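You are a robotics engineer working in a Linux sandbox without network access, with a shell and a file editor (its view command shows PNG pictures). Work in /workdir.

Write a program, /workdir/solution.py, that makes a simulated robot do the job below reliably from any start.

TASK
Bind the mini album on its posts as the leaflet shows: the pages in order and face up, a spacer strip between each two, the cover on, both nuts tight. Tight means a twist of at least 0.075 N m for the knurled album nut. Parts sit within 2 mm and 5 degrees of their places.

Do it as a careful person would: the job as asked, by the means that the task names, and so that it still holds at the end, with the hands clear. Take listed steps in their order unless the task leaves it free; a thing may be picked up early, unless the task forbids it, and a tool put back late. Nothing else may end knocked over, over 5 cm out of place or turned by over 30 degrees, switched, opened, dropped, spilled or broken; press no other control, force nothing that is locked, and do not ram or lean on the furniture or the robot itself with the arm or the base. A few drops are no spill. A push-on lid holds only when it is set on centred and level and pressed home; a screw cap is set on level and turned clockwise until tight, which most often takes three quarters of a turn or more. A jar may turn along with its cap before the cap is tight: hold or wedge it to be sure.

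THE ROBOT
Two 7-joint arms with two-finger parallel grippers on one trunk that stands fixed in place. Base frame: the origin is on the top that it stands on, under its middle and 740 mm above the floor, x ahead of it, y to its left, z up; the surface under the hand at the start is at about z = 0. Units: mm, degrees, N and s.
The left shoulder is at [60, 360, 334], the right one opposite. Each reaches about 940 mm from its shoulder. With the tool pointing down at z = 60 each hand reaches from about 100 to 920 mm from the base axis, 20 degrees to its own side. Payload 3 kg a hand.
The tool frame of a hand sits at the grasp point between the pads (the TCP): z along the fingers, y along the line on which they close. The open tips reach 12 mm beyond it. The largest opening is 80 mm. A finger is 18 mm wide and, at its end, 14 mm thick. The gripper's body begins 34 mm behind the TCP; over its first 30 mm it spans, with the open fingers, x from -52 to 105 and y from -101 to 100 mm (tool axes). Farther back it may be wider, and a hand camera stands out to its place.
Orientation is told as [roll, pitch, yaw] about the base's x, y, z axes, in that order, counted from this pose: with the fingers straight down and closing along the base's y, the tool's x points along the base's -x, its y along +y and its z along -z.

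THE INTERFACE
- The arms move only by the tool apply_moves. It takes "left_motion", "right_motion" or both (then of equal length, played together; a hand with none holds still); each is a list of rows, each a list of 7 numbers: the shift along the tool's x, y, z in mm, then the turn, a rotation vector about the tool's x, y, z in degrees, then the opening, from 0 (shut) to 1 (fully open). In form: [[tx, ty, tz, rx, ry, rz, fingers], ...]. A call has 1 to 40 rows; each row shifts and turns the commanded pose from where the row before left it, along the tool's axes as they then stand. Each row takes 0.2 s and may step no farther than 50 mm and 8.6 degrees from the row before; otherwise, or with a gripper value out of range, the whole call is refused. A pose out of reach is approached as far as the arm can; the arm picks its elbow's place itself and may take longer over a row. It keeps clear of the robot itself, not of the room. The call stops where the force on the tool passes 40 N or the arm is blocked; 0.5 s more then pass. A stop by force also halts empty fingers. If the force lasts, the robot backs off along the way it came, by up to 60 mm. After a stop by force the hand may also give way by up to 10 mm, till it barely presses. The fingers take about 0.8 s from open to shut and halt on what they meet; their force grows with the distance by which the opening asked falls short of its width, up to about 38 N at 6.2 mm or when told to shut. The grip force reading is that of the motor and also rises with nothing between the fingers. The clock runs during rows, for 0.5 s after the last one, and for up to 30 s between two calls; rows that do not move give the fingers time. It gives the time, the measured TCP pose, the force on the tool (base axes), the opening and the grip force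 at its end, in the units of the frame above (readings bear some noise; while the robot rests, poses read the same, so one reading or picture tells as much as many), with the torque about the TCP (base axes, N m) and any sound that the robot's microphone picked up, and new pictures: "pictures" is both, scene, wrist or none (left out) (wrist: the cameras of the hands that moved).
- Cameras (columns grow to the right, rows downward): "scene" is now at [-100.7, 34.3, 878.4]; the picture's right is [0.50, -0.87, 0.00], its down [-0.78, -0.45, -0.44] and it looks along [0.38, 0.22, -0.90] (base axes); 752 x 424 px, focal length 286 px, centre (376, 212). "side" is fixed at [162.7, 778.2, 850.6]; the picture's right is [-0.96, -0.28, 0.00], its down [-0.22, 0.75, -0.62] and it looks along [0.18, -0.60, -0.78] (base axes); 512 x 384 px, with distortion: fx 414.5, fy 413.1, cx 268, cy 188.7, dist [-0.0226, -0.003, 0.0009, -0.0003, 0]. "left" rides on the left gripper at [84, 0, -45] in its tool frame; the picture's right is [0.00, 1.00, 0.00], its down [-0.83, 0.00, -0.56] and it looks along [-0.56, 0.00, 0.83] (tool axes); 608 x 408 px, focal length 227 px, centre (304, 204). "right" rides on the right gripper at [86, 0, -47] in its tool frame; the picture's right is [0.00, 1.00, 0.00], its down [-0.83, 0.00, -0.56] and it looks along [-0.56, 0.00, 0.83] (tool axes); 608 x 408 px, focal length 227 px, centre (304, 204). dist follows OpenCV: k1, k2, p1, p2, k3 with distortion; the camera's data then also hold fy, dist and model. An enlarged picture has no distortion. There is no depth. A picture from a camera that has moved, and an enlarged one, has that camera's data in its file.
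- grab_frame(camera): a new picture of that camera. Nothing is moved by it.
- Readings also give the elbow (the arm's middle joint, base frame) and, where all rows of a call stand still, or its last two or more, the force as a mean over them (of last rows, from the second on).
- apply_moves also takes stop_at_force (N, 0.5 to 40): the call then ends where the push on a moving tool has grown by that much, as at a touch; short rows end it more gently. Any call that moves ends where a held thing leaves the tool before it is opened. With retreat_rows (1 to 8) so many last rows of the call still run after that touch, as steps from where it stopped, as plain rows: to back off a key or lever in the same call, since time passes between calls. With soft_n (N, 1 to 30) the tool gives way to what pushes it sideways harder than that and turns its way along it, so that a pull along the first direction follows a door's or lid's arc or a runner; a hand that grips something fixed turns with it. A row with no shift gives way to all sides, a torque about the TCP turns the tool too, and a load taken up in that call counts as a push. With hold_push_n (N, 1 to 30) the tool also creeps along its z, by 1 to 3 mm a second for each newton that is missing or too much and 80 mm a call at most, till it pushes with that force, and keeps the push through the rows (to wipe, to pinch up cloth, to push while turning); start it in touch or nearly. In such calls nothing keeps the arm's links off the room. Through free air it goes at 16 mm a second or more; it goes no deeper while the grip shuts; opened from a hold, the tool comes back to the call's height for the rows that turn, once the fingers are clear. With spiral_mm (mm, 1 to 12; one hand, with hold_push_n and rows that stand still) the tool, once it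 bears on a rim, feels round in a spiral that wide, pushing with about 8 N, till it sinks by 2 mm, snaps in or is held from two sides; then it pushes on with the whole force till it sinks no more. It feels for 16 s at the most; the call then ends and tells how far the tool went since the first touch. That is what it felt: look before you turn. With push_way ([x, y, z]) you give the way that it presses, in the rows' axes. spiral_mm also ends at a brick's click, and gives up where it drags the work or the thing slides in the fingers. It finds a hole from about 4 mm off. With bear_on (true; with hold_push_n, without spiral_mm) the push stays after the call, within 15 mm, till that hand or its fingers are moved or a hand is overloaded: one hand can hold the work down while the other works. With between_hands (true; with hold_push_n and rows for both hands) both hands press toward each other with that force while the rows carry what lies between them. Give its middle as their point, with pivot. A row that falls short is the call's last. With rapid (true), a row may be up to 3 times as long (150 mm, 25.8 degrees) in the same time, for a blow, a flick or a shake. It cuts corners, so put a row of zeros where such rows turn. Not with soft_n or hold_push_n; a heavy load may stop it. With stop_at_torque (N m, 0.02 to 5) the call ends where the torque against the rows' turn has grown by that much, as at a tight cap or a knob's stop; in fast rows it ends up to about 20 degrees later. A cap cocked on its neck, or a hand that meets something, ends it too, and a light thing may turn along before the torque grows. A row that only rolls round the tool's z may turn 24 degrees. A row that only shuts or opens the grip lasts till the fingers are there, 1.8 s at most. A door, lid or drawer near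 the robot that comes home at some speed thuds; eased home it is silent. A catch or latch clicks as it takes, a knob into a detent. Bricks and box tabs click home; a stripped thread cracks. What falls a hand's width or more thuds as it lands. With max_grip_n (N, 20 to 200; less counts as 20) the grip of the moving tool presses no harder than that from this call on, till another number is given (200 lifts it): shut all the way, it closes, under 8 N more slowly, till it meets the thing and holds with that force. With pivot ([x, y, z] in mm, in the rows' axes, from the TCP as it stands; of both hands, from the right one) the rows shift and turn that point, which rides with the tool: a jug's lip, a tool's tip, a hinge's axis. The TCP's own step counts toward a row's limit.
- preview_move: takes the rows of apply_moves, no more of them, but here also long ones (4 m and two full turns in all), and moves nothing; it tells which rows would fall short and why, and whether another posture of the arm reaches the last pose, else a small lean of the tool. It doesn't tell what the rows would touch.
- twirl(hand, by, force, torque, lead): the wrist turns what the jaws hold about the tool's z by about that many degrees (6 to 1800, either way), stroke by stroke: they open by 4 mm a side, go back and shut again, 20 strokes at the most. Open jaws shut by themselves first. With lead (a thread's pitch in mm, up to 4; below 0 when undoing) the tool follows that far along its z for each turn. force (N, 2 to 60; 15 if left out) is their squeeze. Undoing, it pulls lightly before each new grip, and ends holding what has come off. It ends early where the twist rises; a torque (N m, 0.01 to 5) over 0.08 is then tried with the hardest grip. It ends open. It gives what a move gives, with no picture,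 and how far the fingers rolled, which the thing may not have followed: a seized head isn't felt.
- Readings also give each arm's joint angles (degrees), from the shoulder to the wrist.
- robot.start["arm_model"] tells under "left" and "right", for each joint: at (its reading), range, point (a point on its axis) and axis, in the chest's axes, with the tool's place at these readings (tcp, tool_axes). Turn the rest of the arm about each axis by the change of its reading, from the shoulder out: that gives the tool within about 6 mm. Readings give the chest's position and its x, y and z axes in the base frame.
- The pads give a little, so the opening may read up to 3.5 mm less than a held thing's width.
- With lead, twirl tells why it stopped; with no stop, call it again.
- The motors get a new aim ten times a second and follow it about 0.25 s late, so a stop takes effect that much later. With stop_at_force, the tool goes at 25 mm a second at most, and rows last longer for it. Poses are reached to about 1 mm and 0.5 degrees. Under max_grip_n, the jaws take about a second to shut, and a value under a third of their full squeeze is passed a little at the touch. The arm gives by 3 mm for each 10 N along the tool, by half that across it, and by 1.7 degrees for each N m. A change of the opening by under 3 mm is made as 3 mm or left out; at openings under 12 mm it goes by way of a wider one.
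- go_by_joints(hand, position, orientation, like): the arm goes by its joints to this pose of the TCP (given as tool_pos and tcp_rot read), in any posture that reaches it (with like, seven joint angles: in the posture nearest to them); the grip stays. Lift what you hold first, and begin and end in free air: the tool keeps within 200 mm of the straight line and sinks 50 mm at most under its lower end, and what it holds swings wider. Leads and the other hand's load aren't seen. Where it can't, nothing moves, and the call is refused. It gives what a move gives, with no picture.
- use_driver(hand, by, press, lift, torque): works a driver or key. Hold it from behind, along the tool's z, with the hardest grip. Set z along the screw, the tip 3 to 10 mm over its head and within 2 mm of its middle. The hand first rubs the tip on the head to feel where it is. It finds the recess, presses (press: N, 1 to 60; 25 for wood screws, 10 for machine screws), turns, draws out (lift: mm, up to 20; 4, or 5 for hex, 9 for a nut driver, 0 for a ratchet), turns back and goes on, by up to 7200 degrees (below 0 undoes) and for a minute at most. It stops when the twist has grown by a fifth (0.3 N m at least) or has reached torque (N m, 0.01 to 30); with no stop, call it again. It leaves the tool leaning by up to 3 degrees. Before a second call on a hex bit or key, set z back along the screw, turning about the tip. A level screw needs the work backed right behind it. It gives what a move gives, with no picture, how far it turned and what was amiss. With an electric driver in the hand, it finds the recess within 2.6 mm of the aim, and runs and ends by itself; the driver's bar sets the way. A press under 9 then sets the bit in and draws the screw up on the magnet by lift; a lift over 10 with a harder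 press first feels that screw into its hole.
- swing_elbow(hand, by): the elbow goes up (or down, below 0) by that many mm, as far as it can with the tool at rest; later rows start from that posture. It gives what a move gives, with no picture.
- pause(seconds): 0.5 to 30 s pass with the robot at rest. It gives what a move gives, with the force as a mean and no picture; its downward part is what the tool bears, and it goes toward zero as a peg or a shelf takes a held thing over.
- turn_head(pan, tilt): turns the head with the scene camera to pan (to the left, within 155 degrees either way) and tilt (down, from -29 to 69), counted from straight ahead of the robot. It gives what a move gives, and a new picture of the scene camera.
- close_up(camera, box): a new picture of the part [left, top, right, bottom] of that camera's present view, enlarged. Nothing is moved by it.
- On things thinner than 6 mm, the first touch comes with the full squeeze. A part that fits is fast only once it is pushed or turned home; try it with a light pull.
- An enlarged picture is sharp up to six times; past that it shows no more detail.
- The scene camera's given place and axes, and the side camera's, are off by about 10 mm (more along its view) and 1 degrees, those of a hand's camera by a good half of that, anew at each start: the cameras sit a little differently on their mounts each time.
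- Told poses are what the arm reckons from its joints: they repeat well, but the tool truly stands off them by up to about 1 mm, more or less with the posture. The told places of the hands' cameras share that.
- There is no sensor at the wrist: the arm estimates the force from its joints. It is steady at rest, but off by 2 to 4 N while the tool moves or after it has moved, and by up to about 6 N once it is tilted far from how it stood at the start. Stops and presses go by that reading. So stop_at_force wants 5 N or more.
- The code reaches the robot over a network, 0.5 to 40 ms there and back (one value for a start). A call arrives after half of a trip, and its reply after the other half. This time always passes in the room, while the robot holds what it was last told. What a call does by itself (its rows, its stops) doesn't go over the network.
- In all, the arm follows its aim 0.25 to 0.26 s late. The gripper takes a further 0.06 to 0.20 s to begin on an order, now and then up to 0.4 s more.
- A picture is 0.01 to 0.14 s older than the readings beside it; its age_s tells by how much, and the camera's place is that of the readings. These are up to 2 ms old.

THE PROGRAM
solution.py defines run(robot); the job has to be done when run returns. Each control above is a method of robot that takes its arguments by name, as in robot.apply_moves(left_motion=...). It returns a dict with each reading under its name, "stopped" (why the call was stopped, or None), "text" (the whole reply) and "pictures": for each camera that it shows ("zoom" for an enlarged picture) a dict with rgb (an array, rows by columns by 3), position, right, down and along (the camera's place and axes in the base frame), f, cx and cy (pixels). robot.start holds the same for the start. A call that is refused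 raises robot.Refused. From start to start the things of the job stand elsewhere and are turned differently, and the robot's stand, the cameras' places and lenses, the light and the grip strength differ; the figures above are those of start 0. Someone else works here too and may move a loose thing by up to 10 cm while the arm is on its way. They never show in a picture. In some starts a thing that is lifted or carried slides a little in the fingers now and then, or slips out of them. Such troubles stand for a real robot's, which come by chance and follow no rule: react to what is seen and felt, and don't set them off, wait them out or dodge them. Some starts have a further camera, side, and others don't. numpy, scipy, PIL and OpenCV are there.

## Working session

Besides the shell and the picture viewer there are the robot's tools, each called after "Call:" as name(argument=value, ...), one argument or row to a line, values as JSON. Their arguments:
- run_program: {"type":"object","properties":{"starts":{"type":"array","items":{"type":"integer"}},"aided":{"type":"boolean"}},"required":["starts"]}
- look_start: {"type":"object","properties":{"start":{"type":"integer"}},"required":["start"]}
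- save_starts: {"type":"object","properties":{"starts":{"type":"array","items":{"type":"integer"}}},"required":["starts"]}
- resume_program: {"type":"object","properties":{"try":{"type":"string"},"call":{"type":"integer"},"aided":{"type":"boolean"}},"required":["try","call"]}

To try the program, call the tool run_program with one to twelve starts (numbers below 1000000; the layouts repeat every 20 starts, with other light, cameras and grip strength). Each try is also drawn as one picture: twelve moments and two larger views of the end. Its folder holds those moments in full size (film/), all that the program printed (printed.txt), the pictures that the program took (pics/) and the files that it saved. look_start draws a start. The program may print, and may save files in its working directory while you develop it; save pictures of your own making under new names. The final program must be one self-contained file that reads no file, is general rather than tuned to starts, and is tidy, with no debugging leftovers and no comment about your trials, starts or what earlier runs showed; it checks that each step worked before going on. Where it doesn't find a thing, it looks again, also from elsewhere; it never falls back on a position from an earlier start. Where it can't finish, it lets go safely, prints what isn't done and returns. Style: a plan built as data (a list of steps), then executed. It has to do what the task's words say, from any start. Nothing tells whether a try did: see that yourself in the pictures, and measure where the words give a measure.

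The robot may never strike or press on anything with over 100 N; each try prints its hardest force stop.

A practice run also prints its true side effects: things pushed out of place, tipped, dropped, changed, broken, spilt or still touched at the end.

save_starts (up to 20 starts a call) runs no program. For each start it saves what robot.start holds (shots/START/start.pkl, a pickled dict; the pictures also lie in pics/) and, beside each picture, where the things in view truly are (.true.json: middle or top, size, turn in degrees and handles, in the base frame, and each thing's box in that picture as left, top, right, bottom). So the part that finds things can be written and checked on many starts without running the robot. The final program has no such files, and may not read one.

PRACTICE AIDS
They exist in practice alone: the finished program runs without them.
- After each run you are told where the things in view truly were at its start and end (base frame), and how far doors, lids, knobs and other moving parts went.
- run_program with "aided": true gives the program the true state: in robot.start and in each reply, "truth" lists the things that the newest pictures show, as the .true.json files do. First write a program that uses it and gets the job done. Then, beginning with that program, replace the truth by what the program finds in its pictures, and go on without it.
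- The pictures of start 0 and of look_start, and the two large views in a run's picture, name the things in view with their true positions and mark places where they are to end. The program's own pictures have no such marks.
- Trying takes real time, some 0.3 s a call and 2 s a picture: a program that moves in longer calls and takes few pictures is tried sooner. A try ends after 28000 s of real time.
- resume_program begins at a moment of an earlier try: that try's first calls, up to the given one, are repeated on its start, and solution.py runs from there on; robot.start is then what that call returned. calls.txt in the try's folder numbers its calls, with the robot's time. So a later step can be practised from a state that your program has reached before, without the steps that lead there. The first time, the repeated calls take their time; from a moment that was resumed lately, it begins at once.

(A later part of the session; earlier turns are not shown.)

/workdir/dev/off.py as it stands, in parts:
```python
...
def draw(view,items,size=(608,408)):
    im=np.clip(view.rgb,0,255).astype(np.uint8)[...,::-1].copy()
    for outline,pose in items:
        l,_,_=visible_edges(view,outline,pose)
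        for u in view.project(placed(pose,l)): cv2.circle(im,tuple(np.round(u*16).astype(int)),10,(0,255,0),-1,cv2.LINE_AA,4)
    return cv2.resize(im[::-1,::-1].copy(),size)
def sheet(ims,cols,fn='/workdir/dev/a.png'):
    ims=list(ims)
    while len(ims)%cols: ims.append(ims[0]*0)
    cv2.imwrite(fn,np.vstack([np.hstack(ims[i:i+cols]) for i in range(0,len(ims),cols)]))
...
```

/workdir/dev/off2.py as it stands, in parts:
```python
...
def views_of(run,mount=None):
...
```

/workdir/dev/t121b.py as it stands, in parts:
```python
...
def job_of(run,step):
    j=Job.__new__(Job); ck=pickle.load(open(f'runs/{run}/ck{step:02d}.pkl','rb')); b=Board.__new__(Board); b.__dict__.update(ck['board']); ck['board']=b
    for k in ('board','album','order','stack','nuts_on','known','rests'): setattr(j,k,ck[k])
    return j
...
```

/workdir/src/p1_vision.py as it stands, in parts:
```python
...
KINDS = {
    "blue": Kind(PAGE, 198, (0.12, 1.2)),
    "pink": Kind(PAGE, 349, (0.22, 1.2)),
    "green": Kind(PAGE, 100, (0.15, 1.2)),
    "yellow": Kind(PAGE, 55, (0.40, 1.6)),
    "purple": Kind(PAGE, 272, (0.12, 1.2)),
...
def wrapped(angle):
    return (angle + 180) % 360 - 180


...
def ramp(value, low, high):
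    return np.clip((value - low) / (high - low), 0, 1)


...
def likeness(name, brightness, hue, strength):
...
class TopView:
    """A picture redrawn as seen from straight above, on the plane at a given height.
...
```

```bash
cd /workdir && cat dev/off2.py; grep -n "pull\|short\|by joints\|Trying\|LOST\|INJECT\|Stopped" runs/022_start128/log.txt | cut -c1-330 | head -60
```

```text
import sys,types
src=''.join(open(f'/workdir/src/{n}.py').read() for n in ('p1_vision','p2_arm','p3_job','dbg'))
exec(src)
_D['echo']=True
print=builtins.print
def views_of(run,mount=None):
    out=[]
    with open(f'/workdir/runs/{run}/views.pkl','rb') as f:
        while True:
            try: p=pickle.load(f)
            except EOFError: break
            out.append(p)
    class L:
        def __len__(s): return len(out)
        def __getitem__(s,i):
            p=dict(out[i]); p['rgb']=cv2.imdecode(p['rgb'],1)
            m=p['mount'] if mount is None or p['side']!='right' else mount
            v=View(p,types.SimpleNamespace(pose=p['pose'],width=p['width'],mount=m)); v.truth=p['truth']; v.side=p['side']; return v
    return L()
def draw(view,items,size=(608,408),tag=''):
    im=np.clip(view.rgb,0,255).astype(np.uint8)[...,::-1].copy()
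    for outline,pose in items:
        l = np.vstack(visible_edges(view, outline, pose))[:, :3]
        for u in view.project(l): cv2.circle(im,tuple(np.round(u*16).astype(int)),10,(0,255,0),-1,cv2.LINE_AA,4)
    im=cv2.resize(im[::-1,::-1].copy(),size); cv2.putText(im,str(tag),(5,size[1]-8),0,.6,(0,255,255),1); return im
def sheet(ims,cols,fn='/workdir/dev/a.png'):
    ims=list(ims)
    while len(ims)%cols: ims.append(ims[0]*0)
    cv2.imwrite(fn,np.vstack([np.hstack(ims[i:i+cols]) for i in range(0,len(ims),cols)]))
import json,glob,os
CAM=np.eye(4); CAM[:3,:3]=np.array([[0,1,0],[-0.829,0,-0.559],[-0.559,0,0.829]]).T; CAM[:3,3]=(86,0,-47)
def pic(run,n,mount=np.eye(4),width=80):
    f=glob.glob(f'/workdir/runs/{run}/pics/{n:03d}_*.png')[0]
    p=json.load(open(f[:-3]+'json')); p['rgb']=cv2.imread(f)[...,::-1]
    T=frame(p['position']); T[:3,:3]=Rotation.from_matrix(np.stack([p['right'],p['down'],p['along']],1)).as_matrix()
    return View(p,types.SimpleNamespace(pose=T@np.linalg.inv(CAM),width=width,mount=mount))
def pic_numbers(run): return sorted(int(os.path.basename(f).split('_')[0]) for f in glob.glob(f'/workdir/runs/{run}/pics/*.png'))
def mount_of(run,name,spot):
    ns=[n for n in pic_numbers(run) if n>0]; ov=pic(run,ns[0]); board=Board(ov); vs=[];ps=[]
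    for n in ns[2:11]:
        v=pic(run,n); f=TopView(v,17,board,np.array(spot)).sightings(name,4)
        if f: vs.append(v); ps.append(f[0].pose)
    return solve_mount(vs,ps)[0],board
3:    by joints left [330.2 620.5 299.8] h45.2 t0.0 [-43.9, -28.5, 0.0, 152.1, 0.0, 56.3, 1.3] None
48:    by joints right [329.6 -620.2 299.9] h-44.7 t0.1 [-43.9, -28.5, -0.1, 152.2, 0.0, 56.3, 0.7] None
52:    by joints left [329.7 619.5 300.0] h44.8 t0.1 [-43.8, -28.6, -0.1, 152.2, -0.1, 56.5, 1.0] None
55:    by joints left [410.1 -110.0 279.9] h-45.0 t0.3 [56.1, 9.4, -2.9, 114.6, 0.8, 55.9, 7.7] None
56:    by joints left [329.6 620.5 300.6] h45.0 t0.3 [-43.9, -28.6, -0.2, 152.2, 0.3, 56.4, 0.8] None
59:    by joints left [409.6 -110.5 280.1] h-44.8 t0.0 [53.3, 9.4, 0.1, 114.4, 0.0, 56.2, 8.5] None
60:    by joints left [329.1 620.5 299.6] h45.0 t0.1 [-43.8, -28.6, -0.2, 152.3, -0.2, 56.2, 1.2] None
66:    by joints left [329.4 620.7 300.2] h45.0 t0.2 [-44.1, -28.5, 0.1, 152.0, -0.1, 56.6, 1.0] None
67:    by joints right [409.5 110.4 279.5] h45.1 t0.2 [55.1, 9.5, -1.8, 114.3, 0.5, 56.3, 8.0] None
140:    by joints right [329.4 -620.2 299.8] h-45.0 t0.2 [-43.8, -28.7, -0.2, 152.4, -0.1, 56.1, 1.1] None
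154:    by joints left [410.0 -110.0 279.6] h-45.0 t0.1 [54.5, 9.4, -1.2, 114.5, 0.1, 56.1, 8.3] None
155:    by joints left [329.6 620.1 299.6] h45.0 t0.2 [-43.9, -28.7, -0.1, 152.4, 0.0, 56.1, 1.1] None
156:    by joints right [410.0 110.1 279.5] h44.8 t0.3 [51.0, 9.3, 2.4, 114.7, -0.4, 55.7, 8.8] None
186:    by joints right [329.9 -620.0 299.8] h-45.0 t0.1 [-44.0, -28.5, 0.0, 152.1, 0.1, 56.5, 1.0] None
200:    by joints left [329.4 620.0 299.7] h45.0 t0.3 [-43.7, -28.7, -0.3, 152.4, 0.0, 56.1, 1.0] None
201:    by joints right [410.0 110.8 280.1] h44.9 t0.2 [54.6, 9.5, -1.2, 114.2, 0.1, 56.4, 8.4] None
232:    by joints right [329.9 -620.5 300.3] h-44.8 t0.1 [-44.0, -28.4, 0.1, 152.1, 0.0, 56.5, 0.9] None
246:    by joints left [329.8 620.0 300.0] h45.0 t0.2 [-43.8, -28.5, 0.0, 152.1, -0.2, 56.6, 1.2] None
247:    by joints right [409.4 110.5 280.0] h45.0 t0.3 [52.3, 9.4, 1.2, 114.5, -0.6, 56.0, 8.9] None
279:    by joints right [329.7 -620.5 299.9] h-45.1 t0.2 [-44.2, -28.4, 0.1, 152.0, 0.2, 56.6, 0.9] None
293:    by joints left [329.7 620.2 300.0] h44.7 t0.3 [-43.7, -28.6, -0.4, 152.2, 0.1, 56.3, 0.6] None
294:    by joints right [409.4 110.1 279.9] h44.8 t0.2 [55.2, 9.4, -1.9, 114.4, 0.2, 56.2, 8.5] None
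339:  INJECT drop yellow back 29 stack 21.0   [906s]
340:  LOST yellow at [266.2 255.2 66.2] h0.1 t0.3 t 619.0
348:  Trying again: the yellow slipped out of the fingers   [928s]
349:    by joints right [329.4 -619.8 299.6] h-45.1 t0.2 [-44.2, -28.7, 0.2, 152.4, 0.4, 56.2, 0.8] None
350:    by joints right [409.7 110.3 280.0] h45.1 t0.2 [55.7, 9.4, -2.4, 114.4, 0.2, 56.2, 8.2] None
352:  pull yellow from [231.1 254.8 20.7] h0.3 t27.0 hand [228.5 256.2 38.5] h-179.9 t0.3 right
353:  pulled hand [200.9 256.0 25.7] h-179.9 t0.1 F [3.1, -0.5, 3.2]
354:    short right [200.7 254.9 41.3] h-179.9 t0.3 of [200.9 256.0 95.4] h-179.9 t0.1 ', tilt: [23.3, 61.1]'
355:  Trying again: no grip fits the yellow where it lies   [974s]
356:    short right [200.7 255.2 41.6] h-179.9 t0.3 of [200.7 254.9 175.4] h-179.9 t0.3 ', tilt: [23.3, 61.1]'
357:    by joints right [329.6 -619.8 300.3] h-44.8 t0.2 [-43.0, -28.5, -0.9, 152.1, -0.5, 56.6, 1.2] None
360:    by joints left [331.0 619.5 300.1] h44.9 t0.1 [-43.7, -28.4, 0.0, 152.0, -0.1, 56.5, 1.2] None
361:    by joints right [410.2 110.6 279.6] h45.0 t0.3 [55.8, 9.7, -2.5, 114.0, 0.4, 56.6, 8.1] None
362:    by joints right [329.7 -620.2 299.7] h-44.9 t0.3 [-43.8, -28.7, -0.2, 152.4, 0.0, 56.0, 1.0] None
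372:  Trying again: the fingers did not get hold of the yellow   [1048s]
373:    by joints left [409.8 -110.1 280.3] h-45.1 t0.1 [55.1, 9.4, -1.8, 114.4, 0.5, 56.2, 7.9] None
374:    by joints left [329.0 620.1 299.7] h45.0 t0.1 [-43.8, -28.6, -0.1, 152.2, -0.2, 56.4, 1.2] None
375:    by joints right [409.9 110.4 279.9] h44.9 t0.1 [51.0, 9.4, 2.4, 114.4, -0.5, 56.0, 8.8] None
385:  Trying again: the fingers did not get hold of the yellow   [1077s]
386:    by joints right [329.6 -620.4 299.6] h-45.2 t0.2 [-43.8, -28.5, -0.3, 152.2, 0.1, 56.3, 1.1] None
396:  Trying again: the fingers did not get hold of the yellow   [1104s]
397:    by joints left [410.0 -110.0 279.6] h-44.8 t0.1 [54.0, 9.4, -0.7, 114.5, 0.3, 56.0, 8.3] None
398:    by joints left [329.5 620.2 300.0] h45.0 t0.2 [-44.1, -28.7, 0.1, 152.3, 0.0, 56.2, 1.0] None
402:    by joints left [410.0 -109.9 280.3] h-44.8 t0.3 [51.7, 9.3, 1.7, 114.6, -0.1, 55.9, 8.6] None
403:    by joints left [329.5 619.9 299.8] h45.0 t0.3 [-44.1, -28.5, 0.1, 152.1, 0.2, 56.7, 0.8] None
412:  Trying again: the fingers did not get hold of the yellow   [1168s]
413:    by joints left [409.9 -109.9 280.4] h-45.1 t0.4 [53.5, 9.2, -0.2, 114.7, 0.2, 55.8, 8.1] None
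414:    by joints left [329.5 620.5 299.9] h44.9 t0.1 [-43.7, -28.6, -0.3, 152.2, -0.1, 56.3, 1.0] None
424:  Trying again: the fingers did not get hold of the yellow   [1199s]
425:    by joints left [410.0 -110.3 280.2] h-45.1 t0.2 [53.9, 9.4, -0.6, 114.4, 0.3, 56.1, 8.0] None
426:    by joints left [329.8 620.7 299.6] h44.8 t0.1 [-43.7, -28.4, -0.3, 152.1, -0.1, 56.3, 0.9] None
427:    by joints right [410.0 110.5 279.6] h45.0 t0.2 [51.3, 9.6, 2.2, 114.2, -0.5, 56.5, 8.7] None
431:    by joints right [329.6 -620.4 299.5] h-44.8 t0.2 [-43.8, -28.4, -0.2, 152.1, 0.1, 56.5, 0.7] None
433:    by joints right [409.8 110.5 279.9] h44.9 t0.3 [51.2, 9.6, 2.3, 114.2, -0.7, 56.5, 9.0] None
441:  Trying again: the fingers did not get hold of the yellow   [1246s]
442:    by joints right [329.4 -620.3 299.5] h-44.9 t0.1 [-44.2, -28.6, 0.2, 152.3, 0.1, 56.2, 0.9] None
443:    by joints right [409.4 110.3 279.8] h44.8 t0.2 [56.3, 9.5, -3.0, 114.4, 0.4, 56.2, 8.3] None
453:  Trying again: the fingers did not get hold of the yellow   [1271s]
```

```bash
cd /workdir && grep -n -A14 "Trying again: the yellow slipped" runs/022_start128/pv.txt | cut -c1-420 | head -30; grep -n -B8 -A8 "no grip fits the yellow" runs/022_start128/pv.txt | cut -c1-420 | head -40
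```

```text
168:  Trying again: the yellow slipped out of the fingers
169-right 3 [410.0 110.0 280.0] h45.0 t0.0 every row is in reach
170-right 5 [200.1 254.6 32.7] h0.3 t0.0 right hand would fall short: row 5 (row 5: the arm would meet the robot's body; short by 18.0 mm and 0.0 degrees; no clear posture reaches the last pose from here; it does with the tool turned by [0.0, 15.0, 0.0] degrees about the base axes)
171-right 7 [200.1 254.6 32.7] h-179.7 t0.0 every row is in reach
172-right 5 [228.1 254.7 77.7] h-179.7 t0.0 every row is in reach
173-right 5 [239.4 254.6 158.5] h-0.0 t25.0 right hand would fall short: row 1, 2, 3, 4, 5 (row 1: the arm would meet the other arm; short by 44.0 mm and 0.0 degrees; another posture of the arm reaches the last pose)
174-right 6 [239.4 254.6 158.5] h-0.0 t25.0 right hand would fall short: row 1, 2, 5, 6 (row 1: the arm would meet the other arm; short by 44.0 mm and 0.0 degrees; another posture of the arm reaches the last pose)
175-right 7 [239.4 254.6 158.5] h-0.0 t25.0 right hand would fall short: row 1, 2, 6, 7 (row 1: the arm would meet the other arm; short by 44.0 mm and 0.0 degrees; another posture of the arm reaches the last pose)
176-right 6 [239.4 254.6 158.5] h-0.0 t25.0 right hand would fall short: row 1, 2, 3, 4, 5, 6 (row 1: the arm would meet the other arm; short by 44.0 mm and 0.0 degrees; another posture of the arm reaches the last pose)
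177-right 7 [239.4 254.6 158.5] h-0.0 t25.0 right hand would fall short: row 1, 2 (row 1: the arm would meet the other arm; short by 44.0 mm and 0.0 degrees; another posture of the arm reaches the last pose)
178-right 8 [239.4 254.6 158.5] h-0.0 t25.0 right hand would fall short: row 1, 2 (row 1: the arm would meet the other arm; short by 44.0 mm and 0.0 degrees; another posture of the arm reaches the last pose)
179-right 5 [242.5 254.6 168.5] h-0.0 t10.0 right hand would fall short: row 1, 2, 3, 4, 5 (row 1: the arm would meet the other arm; short by 44.0 mm and 0.0 degrees; another posture of the arm reaches the last pose)
180-right 6 [242.5 254.6 168.5] h-0.0 t10.0 right hand would fall short: row 1, 2, 5, 6 (row 1: the arm would meet the other arm; short by 44.0 mm and 0.0 degrees; another posture of the arm reaches the last pose)
181-right 7 [242.5 254.6 168.5] h-0.0 t10.0 right hand would fall short: row 1, 2, 6, 7 (row 1: the arm would meet the other arm; short by 44.0 mm and 0.0 degrees; another posture of the arm reaches the last pose)
182-right 6 [242.5 254.6 168.5] h-0.0 t10.0 right hand would fall short: row 1, 2, 3, 4, 5, 6 (row 1: the arm would meet the other arm; short by 44.0 mm and 0.0 degrees; another posture of the arm reaches the last pose)
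193-right 5 [193.3 254.6 177.2] h-0.0 t10.0 right hand would fall short: row 1, 2, 3, 4, 5 (row 1: the arm would meet the other arm; short by 44.0 mm and 0.0 degrees; another posture of the arm reaches the last pose)
194-right 6 [193.3 254.6 177.2] h-0.0 t10.0 right hand would fall short: row 1, 2, 5, 6 (row 1: the arm would meet the other arm; short by 44.0 mm and 0.0 degrees; another posture of the arm reaches the last pose)
195-right 7 [193.3 254.6 177.2] h-0.0 t10.0 right hand would fall short: row 1, 2, 6, 7 (row 1: the arm would meet the other arm; short by 44.0 mm and 0.0 degrees; another posture of the arm reaches the last pose)
196-right 6 [193.3 254.6 177.2] h-0.0 t10.0 right hand would fall short: row 1, 2, 3, 4, 5, 6 (row 1: the arm would meet the other arm; short by 44.0 mm and 0.0 degrees; another posture of the arm reaches the last pose)
197-right 7 [193.3 254.6 177.2] h-0.0 t10.0 right hand would fall short: row 1, 2, 6 (row 1: the arm would meet the other arm; short by 44.0 mm and 0.0 degrees; another posture of the arm reaches the last pose)
198-right 8 [193.3 254.6 177.2] h-0.0 t10.0 right hand would fall short: row 1, 2, 7 (row 1: the arm would meet the other arm; short by 44.0 mm and 0.0 degrees; another posture of the arm reaches the last pose)
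199-right 4 [203.1 244.8 177.2] h90.0 t10.0 right hand would fall short: row 1, 2, 3, 4 (row 1: the arm would meet the other arm; short by 44.0 mm and 0.0 degrees; no clear posture reaches the last pose from here; it does with the tool turned by [21.0, 21.0, -4.0] degrees about the base axes)
200-right 4 [203.1 263.7 179.7] h-90.0 t25.0 right hand would fall short: row 1, 2, 3, 4 (row 1: the arm would meet the other arm; short by 44.0 mm and 0.0 degrees; no clear posture reaches the last pose from here; it does with the tool turned by [0.0, 14.0, 6.0] degrees about the base axes)
201:  Trying again: no grip fits the yellow where it lies
202-right 5 [382.0 223.0 300.0] h-0.0 t25.0 right hand would fall short: row 1, 2, 3, 4, 5 (row 1: the arm would meet the other arm; short by 44.0 mm and 0.0 degrees; another posture of the arm reaches the last pose)
203-right 6 [382.0 223.0 300.0] h-0.0 t25.0 right hand would fall short: row 1, 2, 4, 5, 6 (row 1: the arm would meet the other arm; short by 44.0 mm and 0.0 degrees; another posture of the arm reaches the last pose)
204-right 7 [382.0 223.0 300.0] h-0.0 t25.0 right hand would fall short: row 1, 2, 4, 5, 6, 7 (row 1: the arm would meet the other arm; short by 44.0 mm and 0.0 degrees; another posture of the arm reaches the last pose)
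205-right 6 [382.0 223.0 300.0] h-0.0 t25.0 right hand would fall short: row 1, 2, 3, 4, 5, 6 (row 1: the arm would meet the other arm; short by 44.0 mm and 0.0 degrees; another posture of the arm reaches the last pose)
206-right 7 [382.0 223.0 300.0] h-0.0 t25.0 right hand would fall short: row 1, 2, 3, 4, 5, 6, 7 (row 1: the arm would meet the other arm; short by 44.0 mm and 0.0 degrees; another posture of the arm reaches the last pose)
207-right 8 [382.0 223.0 300.0] h-0.0 t25.0 right hand would fall short: row 1, 2, 3, 4, 5, 6, 7, 8 (row 1: the arm would meet the other arm; short by 44.0 mm and 0.0 degrees; another posture of the arm reaches the last pose)
208-right 5 [410.0 110.0 280.0] h45.0 t0.0 right hand would fall short: row 1, 2 (row 1: the arm would meet the other arm; short by 44.0 mm and 0.0 degrees; another posture of the arm reaches the last pose)
209-right 6 [410.0 110.0 280.0] h45.0 t0.0 right hand would fall short: row 1, 2 (row 1: the arm would meet the other arm; short by 44.0 mm and 0.0 degrees; another posture of the arm reaches the last pose)
```

```bash
cd /workdir && for s in 121 123 125 139 126; do echo "== $s"; grep -n "pull\|short\|Trying\|LOST\|INJECT\|Stopped\|fell to" runs/022_start$s/log.txt | cut -c1-200 | tail -14; done
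```

```text
== 121
582:  Trying again: no grip fits the nut where it lies   [1579s]
588:  Trying again: the nut is not where it was   [1588s]
594:  Trying again: the nut is not where it was   [1596s]
615:  Trying again: no grip fits the nut where it lies   [1645s]
621:  Trying again: the nut is not where it was   [1655s]
625:  Trying again: the nut is not where it was   [1659s]
646:  Trying again: no grip fits the nut where it lies   [1707s]
652:  Trying again: the nut is not where it was   [1716s]
673:  Trying again: no grip fits the nut where it lies   [1760s]
687:  Trying again: no grip fits the nut where it lies   [1788s]
693:  Trying again: the nut is not where it was   [1797s]
697:  Trying again: the nut is not where it was   [1800s]
718:  Trying again: no grip fits the nut where it lies   [1845s]
719:Stopped: it went wrong too often   [1845s]
== 123
152:  LOST pink at [254.4 361.0 43.2] h0.3 t0.1 t 306.9
155:  fell to [254.3 358.6 18.1] h0.3 t1.5  TRUE [255.0, 359.0, 18.0] y-90.0 t0 z[14.0, 21.0]
156:  Trying again: the pink slipped out of the fingers   [481s]
339:  LOST yellow at [264.2 166.7 67.0] h0.1 t0.4 t 624.0
342:  fell to [262.9 135.5 35.4] h0.8 t7.3  TRUE [263.0, 135.0, 35.0] y-89.0 t7 z[24.0, 45.0]
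347:  Trying again: the yellow slipped out of the fingers   [934s]
389:  LOST spacer at [294.7 171.5 65.6] h-0.2 t0.4 t 694.2
392:  fell to ?  TRUE [283.0, 157.0, 41.0] y90.0 t6 z[34.0, 48.0]
397:  Trying again: the spacer slipped out of the fingers   [1054s]
423:Stopped: no loose spacer was found   [1187s]
== 125
599:  pulled hand [260.9 66.2 18.7] h89.7 t0.4 F [-0.3, 3.7, 5.2]
602:  fell to [408.7 20.6 11.4] h0.0 t0.3  TRUE [299.0, 130.0, 57.0] y-47.0 t0 z[51.0, 63.0]
603:  Trying again: no grip fits the nut where it lies   [1660s]
607:  Trying again: the nut is not where it was   [1666s]
614:  Trying again: the nut is not where it was   [1680s]
646:  Trying again: the nut is not where it was   [1744s]
650:  Trying again: the nut is not where it was   [1748s]
676:  Trying again: the nut is not where it was   [1801s]
682:  Trying again: the nut is not where it was   [1811s]
708:  Trying again: the nut is not where it was   [1863s]
712:  Trying again: the nut is not where it was   [1866s]
738:  Trying again: the nut is not where it was   [1916s]
742:  Trying again: the nut is not where it was   [1919s]
743:Stopped: it went wrong too often   [1919s]
== 139
348:  INJECT drop spacer back 5 stack 24.0   [943s]
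349:  LOST spacer at [243.9 68.6 67.0] h0.1 t0.2 t 616.1
352:  fell to ?  TRUE [240.0, 70.0, 47.0] y90.0 t46 z[38.0, 56.0]
357:  Trying again: the spacer slipped out of the fingers   [968s]
387:  Trying again: the spacer is not where it was   [1113s]
416:Stopped: no loose spacer was found   [1264s]
== 126
517:  pull nut from [280.8 264.3 13.7] h-27.4 t0.4 hand [284.2 265.7 30.4] h179.8 t0.2 right
518:  pulled hand [311.8 265.9 30.2] h179.9 t0.3 F [-2.4, -1.2, 4.6]
521:  fell to [308.1 264.6 14.0] h-27.4 t0.9  TRUE [307.0, 265.0, 12.0] y-117.0 t0 z[6.0, 18.0]
522:  Trying again: no grip fits the nut where it lies   [1384s]
552:  INJECT move nut -58 0 [330.1 230.2 46.5] h135.2 t0.1   [1583s]
561:  INJECT drop nut back 49 stack 35.0   [1611s]
562:  LOST nut at [284.0 276.6 71.5] h14.2 t0.4 t 974.9
565:  fell to [286.2 275.1 13.5] h14.2 t0.9  TRUE [286.0, 275.0, 12.0] y-76.0 t0 z[6.0, 18.0]
566:  Trying again: the nut slipped out of the fingers   [1622s]
570:  Trying again: no grip fits the nut where it lies   [1632s]
577:  pull nut from [285.9 274.5 18.9] h0.0 t0.3 hand [288.9 274.1 30.5] h179.8 t0.1 right
578:  pulled hand [316.5 275.3 30.2] h179.8 t0.2 F [-2.7, -0.2, 5.5]
581:  fell to [314.1 276.1 13.8] h0.0 t0.8  TRUE [313.0, 276.0, 12.0] y-76.0 t0 z[6.0, 18.0]
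582:  Trying again: no grip fits the nut where it lies   [1693s]
```

```bash
cd /workdir && sed -n 386,398p runs/022_start123/log.txt | cut -c1-160; sed -n 346,358p runs/022_start139/log.txt | cut -c1-160; sed -n 560,625p runs/022_start121/log.txt | cut -c1-170
```

```text
    drawn d040
  grip overlap 4.9 width 15.8 hand [334.8 -175.6 26.0] h-0.0 t0.0
    stopped right [294.7 171.9 72.7] h89.8 t0.4 w 0.0: stopped in row 20 (right hand): the held thing left the tool; the commanded pose is now the measured one
  LOST spacer at [294.7 171.5 65.6] h-0.2 t0.4 t 694.2
    view 99 right [331.1 172.0 160.1] h-0.2 t25.1 f227
    drawn d041
  fell to ?  TRUE [283.0, 157.0, 41.0] y90.0 t6 z[34.0, 48.0]
    view 100 right [268.5 171.1 92.7] h90.0 t0.0 f371
    view 101 right [331.4 170.4 92.4] h90.1 t0.3 f370
  top spacer s 0.72 off [ 0.36  0.23 -3.56] tilt 3.5  TRUE [299.0, 171.0, 30.0] y90.0 t0 z[28.0, 32.0]
    drawn d042
  Trying again: the spacer slipped out of the fingers   [1054s]
    view 102 right [381.1 122.7 300.1] h0.1 t25.1 f227
    drawn d034
  grip overlap 4.5 width 15.9 hand [290.9 -121.5 25.8] h90.1 t0.3
  INJECT drop spacer back 5 stack 24.0   [943s]
  LOST spacer at [243.9 68.6 67.0] h0.1 t0.2 t 616.1
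    view 90 right [280.0 68.6 158.6] h0.3 t24.7 f227
    drawn d035
  fell to ?  TRUE [240.0, 70.0, 47.0] y90.0 t46 z[38.0, 56.0]
    view 91 right [217.6 68.3 92.6] h90.0 t0.1 f429
    view 92 right [280.8 69.2 91.7] h90.0 t0.1 f425
  top spacer s 0.62 off [ 0.96  0.01 -2.57] tilt 8.0  TRUE [249.0, 70.0, 30.0] y90.0 t0 z[28.0, 32.0]
    drawn d036
  Trying again: the spacer slipped out of the fingers   [968s]
    view 93 right [330.7 18.1 300.0] h0.1 t25.1 f227
    view 144 right [381.2 209.8 43.5] h134.9 t0.3 f952
  close nut [380.4 209.6 18.6] h0.0 t0.1 s 0.78  TRUE [380.0, 210.0, 12.0] y-90.0 t0 z[6.0, 18.0]
    drawn d065
  grip overlap 7.3 width 17.8 hand [379.9 209.5 23.3] h134.9 t0.3
  INJECT move nut -25 0 [273.9 170.3 69.5] h-0.2 t0.0   [1538s]
  choice ('right', True, 135) [71.3, 26.7, -3.1, 122.3, 2.6, 31.1, 66.5]
    view 145 right [381.7 211.2 78.3] h134.6 t0.3 f857
    view 146 right [381.7 211.2 78.3] h134.6 t0.3 f227
  Trying again: the nut is not where it was   [1546s]
    view 147 right [381.7 124.8 300.3] h0.3 t24.9 f227
  seen nut: 
    by joints right [329.5 -620.0 299.7] h-44.9 t0.1 [-43.9, -28.5, 0.0, 152.2, -0.1, 56.5, 1.1] None
    view 148 left [403.0 444.2 299.9] h0.1 t24.9 f227
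  seen nut: 
    by joints left [331.1 619.4 300.1] h45.0 t0.2 [-43.6, -28.3, -0.1, 152.0, -0.1, 56.6, 1.3] None
    by joints right [409.5 109.9 279.5] h45.0 t0.3 [54.3, 9.3, -1.0, 114.6, -0.1, 55.9, 8.5] None
    view 149 right [383.4 -84.7 300.4] h0.1 t25.5 f227
  seen nut: 
    view 150 right [413.5 124.3 189.7] h-0.2 t24.8 f227
  seen nut: [608.0 223.8 33.3] h-0.0 t0.5
    by joints right [329.9 -620.4 300.2] h-44.9 t0.2 [-43.9, -28.4, 0.0, 152.0, 0.0, 56.6, 1.0] None
    by joints right [410.0 110.1 279.6] h44.8 t0.2 [51.3, 9.5, 2.1, 114.3, -0.3, 56.3, 8.8] None
  Trying again: no grip fits the nut where it lies   [1579s]
    view 151 right [382.8 124.6 300.4] h0.2 t25.0 f227
  seen nut: [359.5 -144.0 51.3] h-0.0 t0.3
  choice ('right', True, 90) [53.1, 17.0, -3.3, 99.6, 20.1, 80.8, 43.3]
    view 152 right [360.1 -144.0 117.5] h90.0 t0.1 f1074
    view 153 right [360.1 -144.0 117.5] h90.0 t0.1 f227
  Trying again: the nut is not where it was   [1588s]
    view 154 right [382.9 125.0 299.7] h-0.1 t25.0 f227
  seen nut: [359.3 -145.1 50.2] h0.0 t0.3
  choice ('right', True, 90) [53.2, 16.9, -3.4, 99.7, 20.2, 80.7, 43.5]
    view 155 right [360.2 -145.8 117.3] h89.8 t0.1 f1083
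    view 156 right [360.2 -145.8 117.3] h89.8 t0.1 f227
  Trying again: the nut is not where it was   [1596s]
    view 157 right [381.5 126.2 298.6] h0.3 t25.2 f227
  seen nut: 
    by joints right [329.6 -620.0 300.2] h-44.9 t0.1 [-43.6, -28.5, -0.4, 152.1, -0.1, 56.5, 1.0] None
    view 158 left [401.9 445.8 299.4] h-0.0 t25.0 f227
  seen nut: 
    by joints left [330.6 619.3 299.7] h45.0 t0.1 [-43.7, -28.4, -0.1, 152.1, -0.1, 56.5, 1.3] None
    by joints right [409.5 110.1 279.4] h45.1 t0.2 [54.0, 9.5, -0.7, 114.4, 0.2, 56.3, 8.2] None
    view 159 right [383.4 -84.8 300.4] h-0.0 t24.8 f227
  seen nut: 
    view 160 right [412.6 124.6 190.3] h0.1 t24.7 f227
  seen nut: 
    view 161 right [412.9 -74.5 190.1] h-0.0 t25.2 f227
  seen nut: 
    by joints right [329.6 -620.3 300.0] h-45.0 t0.1 [-43.8, -28.5, -0.2, 152.1, -0.1, 56.5, 1.1] None
    view 162 left [422.4 305.4 190.1] h-0.1 t24.9 f227
  seen nut: [596.7 176.1 41.5] h-0.0 t0.5
    by joints left [329.5 620.2 300.1] h45.0 t0.3 [-44.4, -28.6, 0.3, 152.2, 0.5, 56.4, 0.6] None
    by joints right [409.9 110.7 280.3] h44.9 t0.4 [53.5, 9.4, 0.0, 114.3, -0.4, 56.3, 8.8] None
    by joints right [329.8 -620.8 299.8] h-45.0 t0.3 [-44.0, -28.3, 0.0, 152.0, 0.0, 56.6, 1.0] None
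    by joints right [410.0 110.0 279.8] h44.9 t0.2 [54.4, 9.5, -1.2, 114.3, 0.2, 56.4, 8.3] None
  Trying again: no grip fits the nut where it lies   [1645s]
    view 163 right [383.0 124.9 300.5] h0.2 t24.7 f227
  seen nut: [359.8 -149.7 44.8] h0.0 t0.2 | [310.8 -154.4 39.0] h0.0 t0.3
  choice ('right', True, 90) [52.0, 16.8, -2.0, 99.8, 19.6, 80.4, 43.6]
    view 164 right [358.7 -150.6 110.7] h90.0 t0.3 f1078
    view 165 right [358.7 -150.6 110.7] h90.0 t0.3 f227
  Trying again: the nut is not where it was   [1655s]
  choice ('right', True, 90) [42.8, -1.9, -8.0, 162.4, -0.4, 19.8, -54.8]
    view 166 right [311.0 -154.4 104.4] h90.0 t0.2 f1069
    view 167 right [311.0 -154.4 104.4] h90.0 t0.2 f227
  Trying again: the nut is not where it was   [1659s]
```

```bash
cd /workdir && sed -n 575,660p runs/022_start125/log.txt | cut -c1-170
```

```text
  seen nut: [305.5 -150.8 48.6] h-0.0 t0.0 | [351.2 -154.1 44.2] h-0.0 t0.4
  choice ('right', True, 90) [52.4, 4.0, -1.4, 128.2, 21.6, 65.8, 38.9]
    view 149 right [304.3 -150.8 114.9] h89.9 t0.2 f987
    view 150 right [304.3 -150.8 114.9] h89.9 t0.2 f227
  Trying again: the nut is not where it was   [1598s]
  choice ('right', True, 90) [51.9, -9.1, -13.2, 170.0, -6.2, 19.1, -45.2]
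    view 151 right [351.3 -154.3 109.8] h90.0 t0.2 f987
    view 152 right [351.3 -154.3 109.8] h90.0 t0.2 f227
  Trying again: the nut is not where it was   [1602s]
    view 153 right [383.1 122.9 299.5] h0.2 t25.1 f227
  seen nut: 
    by joints right [329.3 -620.2 300.1] h-45.1 t0.0 [-44.3, -28.6, 0.3, 152.2, 0.1, 56.4, 0.9] None
    view 154 left [402.2 442.4 301.0] h0.1 t25.1 f227
  seen nut: 
    by joints left [331.3 619.7 299.8] h44.9 t0.0 [-43.6, -28.4, -0.1, 152.1, -0.1, 56.3, 1.3] None
    by joints right [409.5 110.3 279.7] h44.9 t0.3 [55.4, 9.5, -2.0, 114.4, 0.1, 56.3, 8.4] None
    view 155 right [384.1 -88.6 299.2] h0.2 t25.0 f227
  seen nut: 
    view 156 right [412.8 121.3 189.6] h-0.3 t25.0 f227
  seen nut: 
    view 157 right [414.0 -77.8 189.4] h0.2 t25.0 f227
  seen nut: [261.3 96.8 25.2] h-0.0 t0.1
    stopped right [261.0 94.7 23.1] h89.7 t0.4 w 0.0: stopped in row 23 (right hand): the force on the tool changed by as much as was asked; the commanded pose now 
  pull nut from [261.3 96.8 25.2] h-0.0 t0.1 hand [261.0 94.7 23.1] h89.7 t0.4 right
  pulled hand [260.9 66.2 18.7] h89.7 t0.4 F [-0.3, 3.7, 5.2]
    view 158 right [297.9 69.8 159.9] h0.3 t25.0 f227
    drawn d062
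  fell to [408.7 20.6 11.4] h0.0 t0.3  TRUE [299.0, 130.0, 57.0] y-47.0 t0 z[51.0, 63.0]
  Trying again: no grip fits the nut where it lies   [1660s]
  choice ('right', True, 90) [52.7, 13.3, 2.4, 127.6, 23.5, 56.6, 38.9]
    view 159 right [407.9 20.7 77.0] h89.9 t0.2 f982
    view 160 right [407.9 20.7 77.0] h89.9 t0.2 f227
  Trying again: the nut is not where it was   [1666s]
    view 161 right [383.3 122.0 299.9] h-0.1 t25.0 f227
  seen nut: [361.1 427.5 51.1] h0.0 t0.2
    by joints right [329.7 -620.5 299.7] h-44.9 t0.2 [-44.0, -28.3, 0.0, 152.0, 0.2, 56.5, 0.7] None
  choice ('left', False, 90) [-43.6, -28.4, -0.1, 152.1, -0.1, 56.3, 1.3]
    view 162 left [359.9 428.1 116.6] h89.9 t0.2 f1082
    view 163 left [359.9 428.1 116.6] h89.9 t0.2 f227
  Trying again: the nut is not where it was   [1680s]
    by joints left [329.7 620.6 300.2] h45.0 t0.1 [-43.8, -28.5, -0.1, 152.1, -0.2, 56.4, 1.2] None
    by joints right [409.7 110.3 280.0] h44.9 t0.1 [52.2, 9.5, 1.3, 114.3, -0.4, 56.4, 8.7] None
    view 164 right [383.8 122.2 300.2] h0.3 t25.0 f227
  seen nut: 
    by joints right [329.1 -620.4 299.7] h-44.9 t0.1 [-44.2, -28.6, 0.1, 152.2, 0.2, 56.3, 0.7] None
    view 165 left [403.1 441.5 300.0] h-0.1 t24.9 f227
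  seen nut: 
    by joints left [329.3 620.7 299.8] h44.9 t0.1 [-43.8, -28.6, -0.3, 152.3, -0.2, 56.2, 1.0] None
    by joints right [409.2 110.4 279.8] h44.8 t0.2 [52.2, 9.5, 1.3, 114.3, -0.5, 56.4, 9.0] None
    view 166 right [384.5 -88.2 299.8] h0.2 t25.3 f227
  seen nut: 
    view 167 right [413.7 121.2 189.6] h-0.2 t24.7 f227
  seen nut: 
    view 168 right [413.7 -77.8 189.6] h0.2 t25.1 f227
  seen nut: 
    by joints right [329.4 -619.9 300.0] h-44.9 t0.1 [-44.1, -28.7, 0.1, 152.3, 0.2, 56.3, 0.7] None
    view 169 left [423.9 301.6 190.0] h0.1 t25.2 f227
  seen nut: 
    view 170 left [423.9 471.0 190.4] h0.1 t24.8 f227
  seen nut: 
    by joints left [329.8 619.9 299.9] h44.9 t0.1 [-43.6, -28.6, -0.4, 152.2, -0.1, 56.3, 1.0] None
    by joints right [409.9 110.6 280.1] h45.1 t0.1 [52.6, 9.5, 0.8, 114.2, -0.2, 56.4, 8.4] None
    view 171 right [313.0 41.4 229.3] h-0.1 t25.0 f227
  seen nut: [352.9 -157.7 39.8] h-0.0 t0.4 | [305.5 -150.8 48.7] h-0.0 t0.2
  choice ('right', True, 90) [50.7, 4.0, 0.4, 128.3, 21.2, 65.5, 39.3]
    view 172 right [352.8 -157.3 105.8] h89.8 t0.1 f984
    view 173 right [352.8 -157.3 105.8] h89.8 t0.1 f227
  look nut [284.0 -46.9 45.9] h-0.0 t0.3  TRUE [299.0, 130.0, 57.0] y-47.0 t0 z[51.0, 63.0]
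  choice ('right', True, 90) [42.7, -2.1, -8.3, 164.1, -0.8, 17.8, -54.6]
    view 174 right [283.5 -47.1 111.9] h90.2 t0.0 f991
    view 175 right [283.5 -47.1 111.9] h90.2 t0.0 f227
  Trying again: the nut is not where it was   [1744s]
  choice ('right', True, 90) [51.5, 0.4, 2.9, 159.1, -0.2, 20.5, -35.6]
    view 176 right [305.3 -150.5 114.7] h90.2 t0.0 f989
    view 177 right [305.3 -150.5 114.7] h90.2 t0.0 f227
  Trying again: the nut is not where it was   [1748s]
    view 178 right [384.6 121.4 299.5] h-0.2 t24.7 f227
  seen nut: 
    by joints right [329.1 -620.2 300.0] h-44.8 t0.1 [-44.4, -28.5, 0.4, 152.1, 0.2, 56.5, 0.7] None
    view 179 left [403.6 442.9 299.8] h0.1 t25.2 f227
  seen nut: 
    by joints left [331.2 619.6 299.8] h45.1 t0.3 [-43.7, -28.6, 0.0, 152.3, -0.2, 56.1, 1.5] None
    by joints right [409.4 110.4 279.8] h45.1 t0.1 [53.6, 9.4, -0.2, 114.5, 0.2, 56.1, 8.2] None
    view 180 right [383.1 -88.5 300.2] h-0.3 t24.8 f227
  seen nut: 
    view 181 right [412.1 122.3 190.2] h0.3 t25.0 f227
```

```bash
cd /workdir && cat > dev/t130.py <<'E'
exec(open('/workdir/dev/t121b.py').read().split("if __name__")[0])
ims=[]
for run,n in (('022_start123',99),('022_start139',90),('022_start121',150),('022_start125',158),('022_start121',151),('022_start125',157)):
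    V=views_of(run); v=V[n]; ims.append(draw(v,[],tag=f'{run} {n}'))
sheet(ims,3)
E
python3 dev/t130.py
```

```text
(no output)
```

View /workdir/dev/a.png

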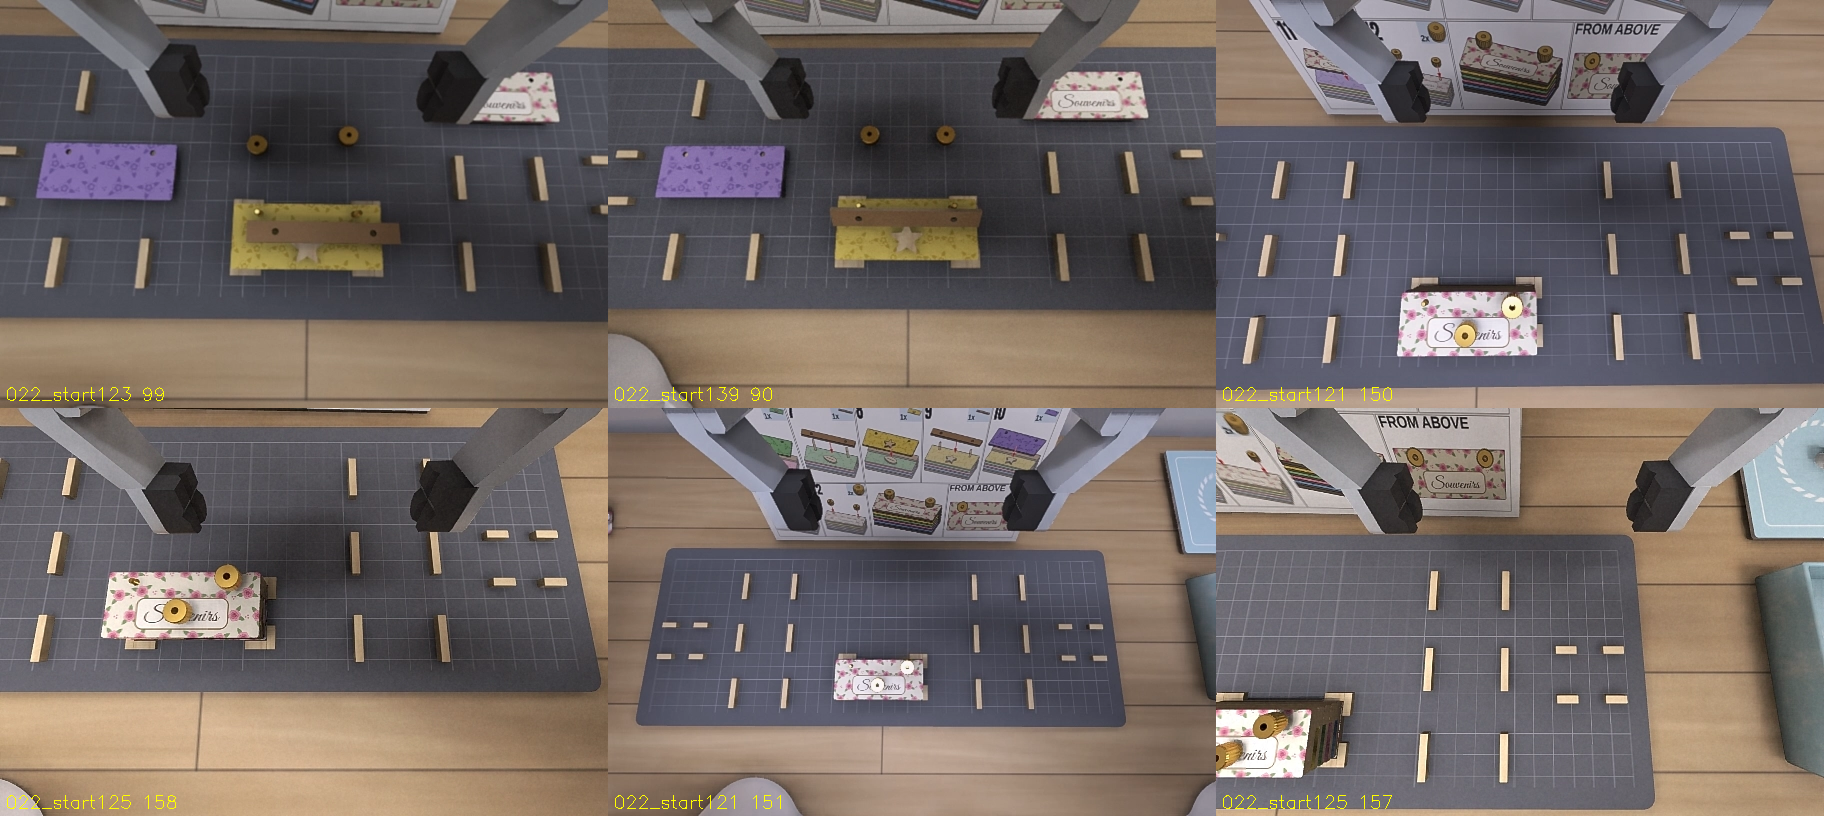

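```bash
cd /workdir && cat > dev/t131.py <<'E'
exec(open('/workdir/dev/t121b.py').read().split("if __name__")[0])
ims=[]
for run,step,n,name,h in (('022_start123',14,99,'spacer',40),('022_start139',14,90,'spacer',40),('022_start121',18,150,'nut',52),('022_start125',18,158,'nut',52),('022_start125',18,156,'nut',52),('022_start121',18,160,'nut',52)):
    V=views_of(run); v=V[n]; j=job_of(run,step)
    top=TopView(v,j.floor+h,j.board,j.album,radius=100)
    b,hue,s=top.tones
    ev=likeness(name,*top.tones); sharp=ev*ramp(np.abs(wrapped(hue-KINDS[name].hue)),14,8)
    row=[np.clip(top.rgb,0,255).astype(np.uint8)[...,::-1]]+[cv2.cvtColor((np.clip(x,0,1)*255).astype(np.uint8),cv2.COLOR_GRAY2BGR) for x in ((hue-20)/50,s/2,ev,sharp)]
    ims+= [cv2.resize(np.ascontiguousarray(r[::-1,::-1]),(250,250),interpolation=cv2.INTER_NEAREST) for r in row]
sheet(ims,5)
E
python3 dev/t131.py
```

```text
(no output)
```

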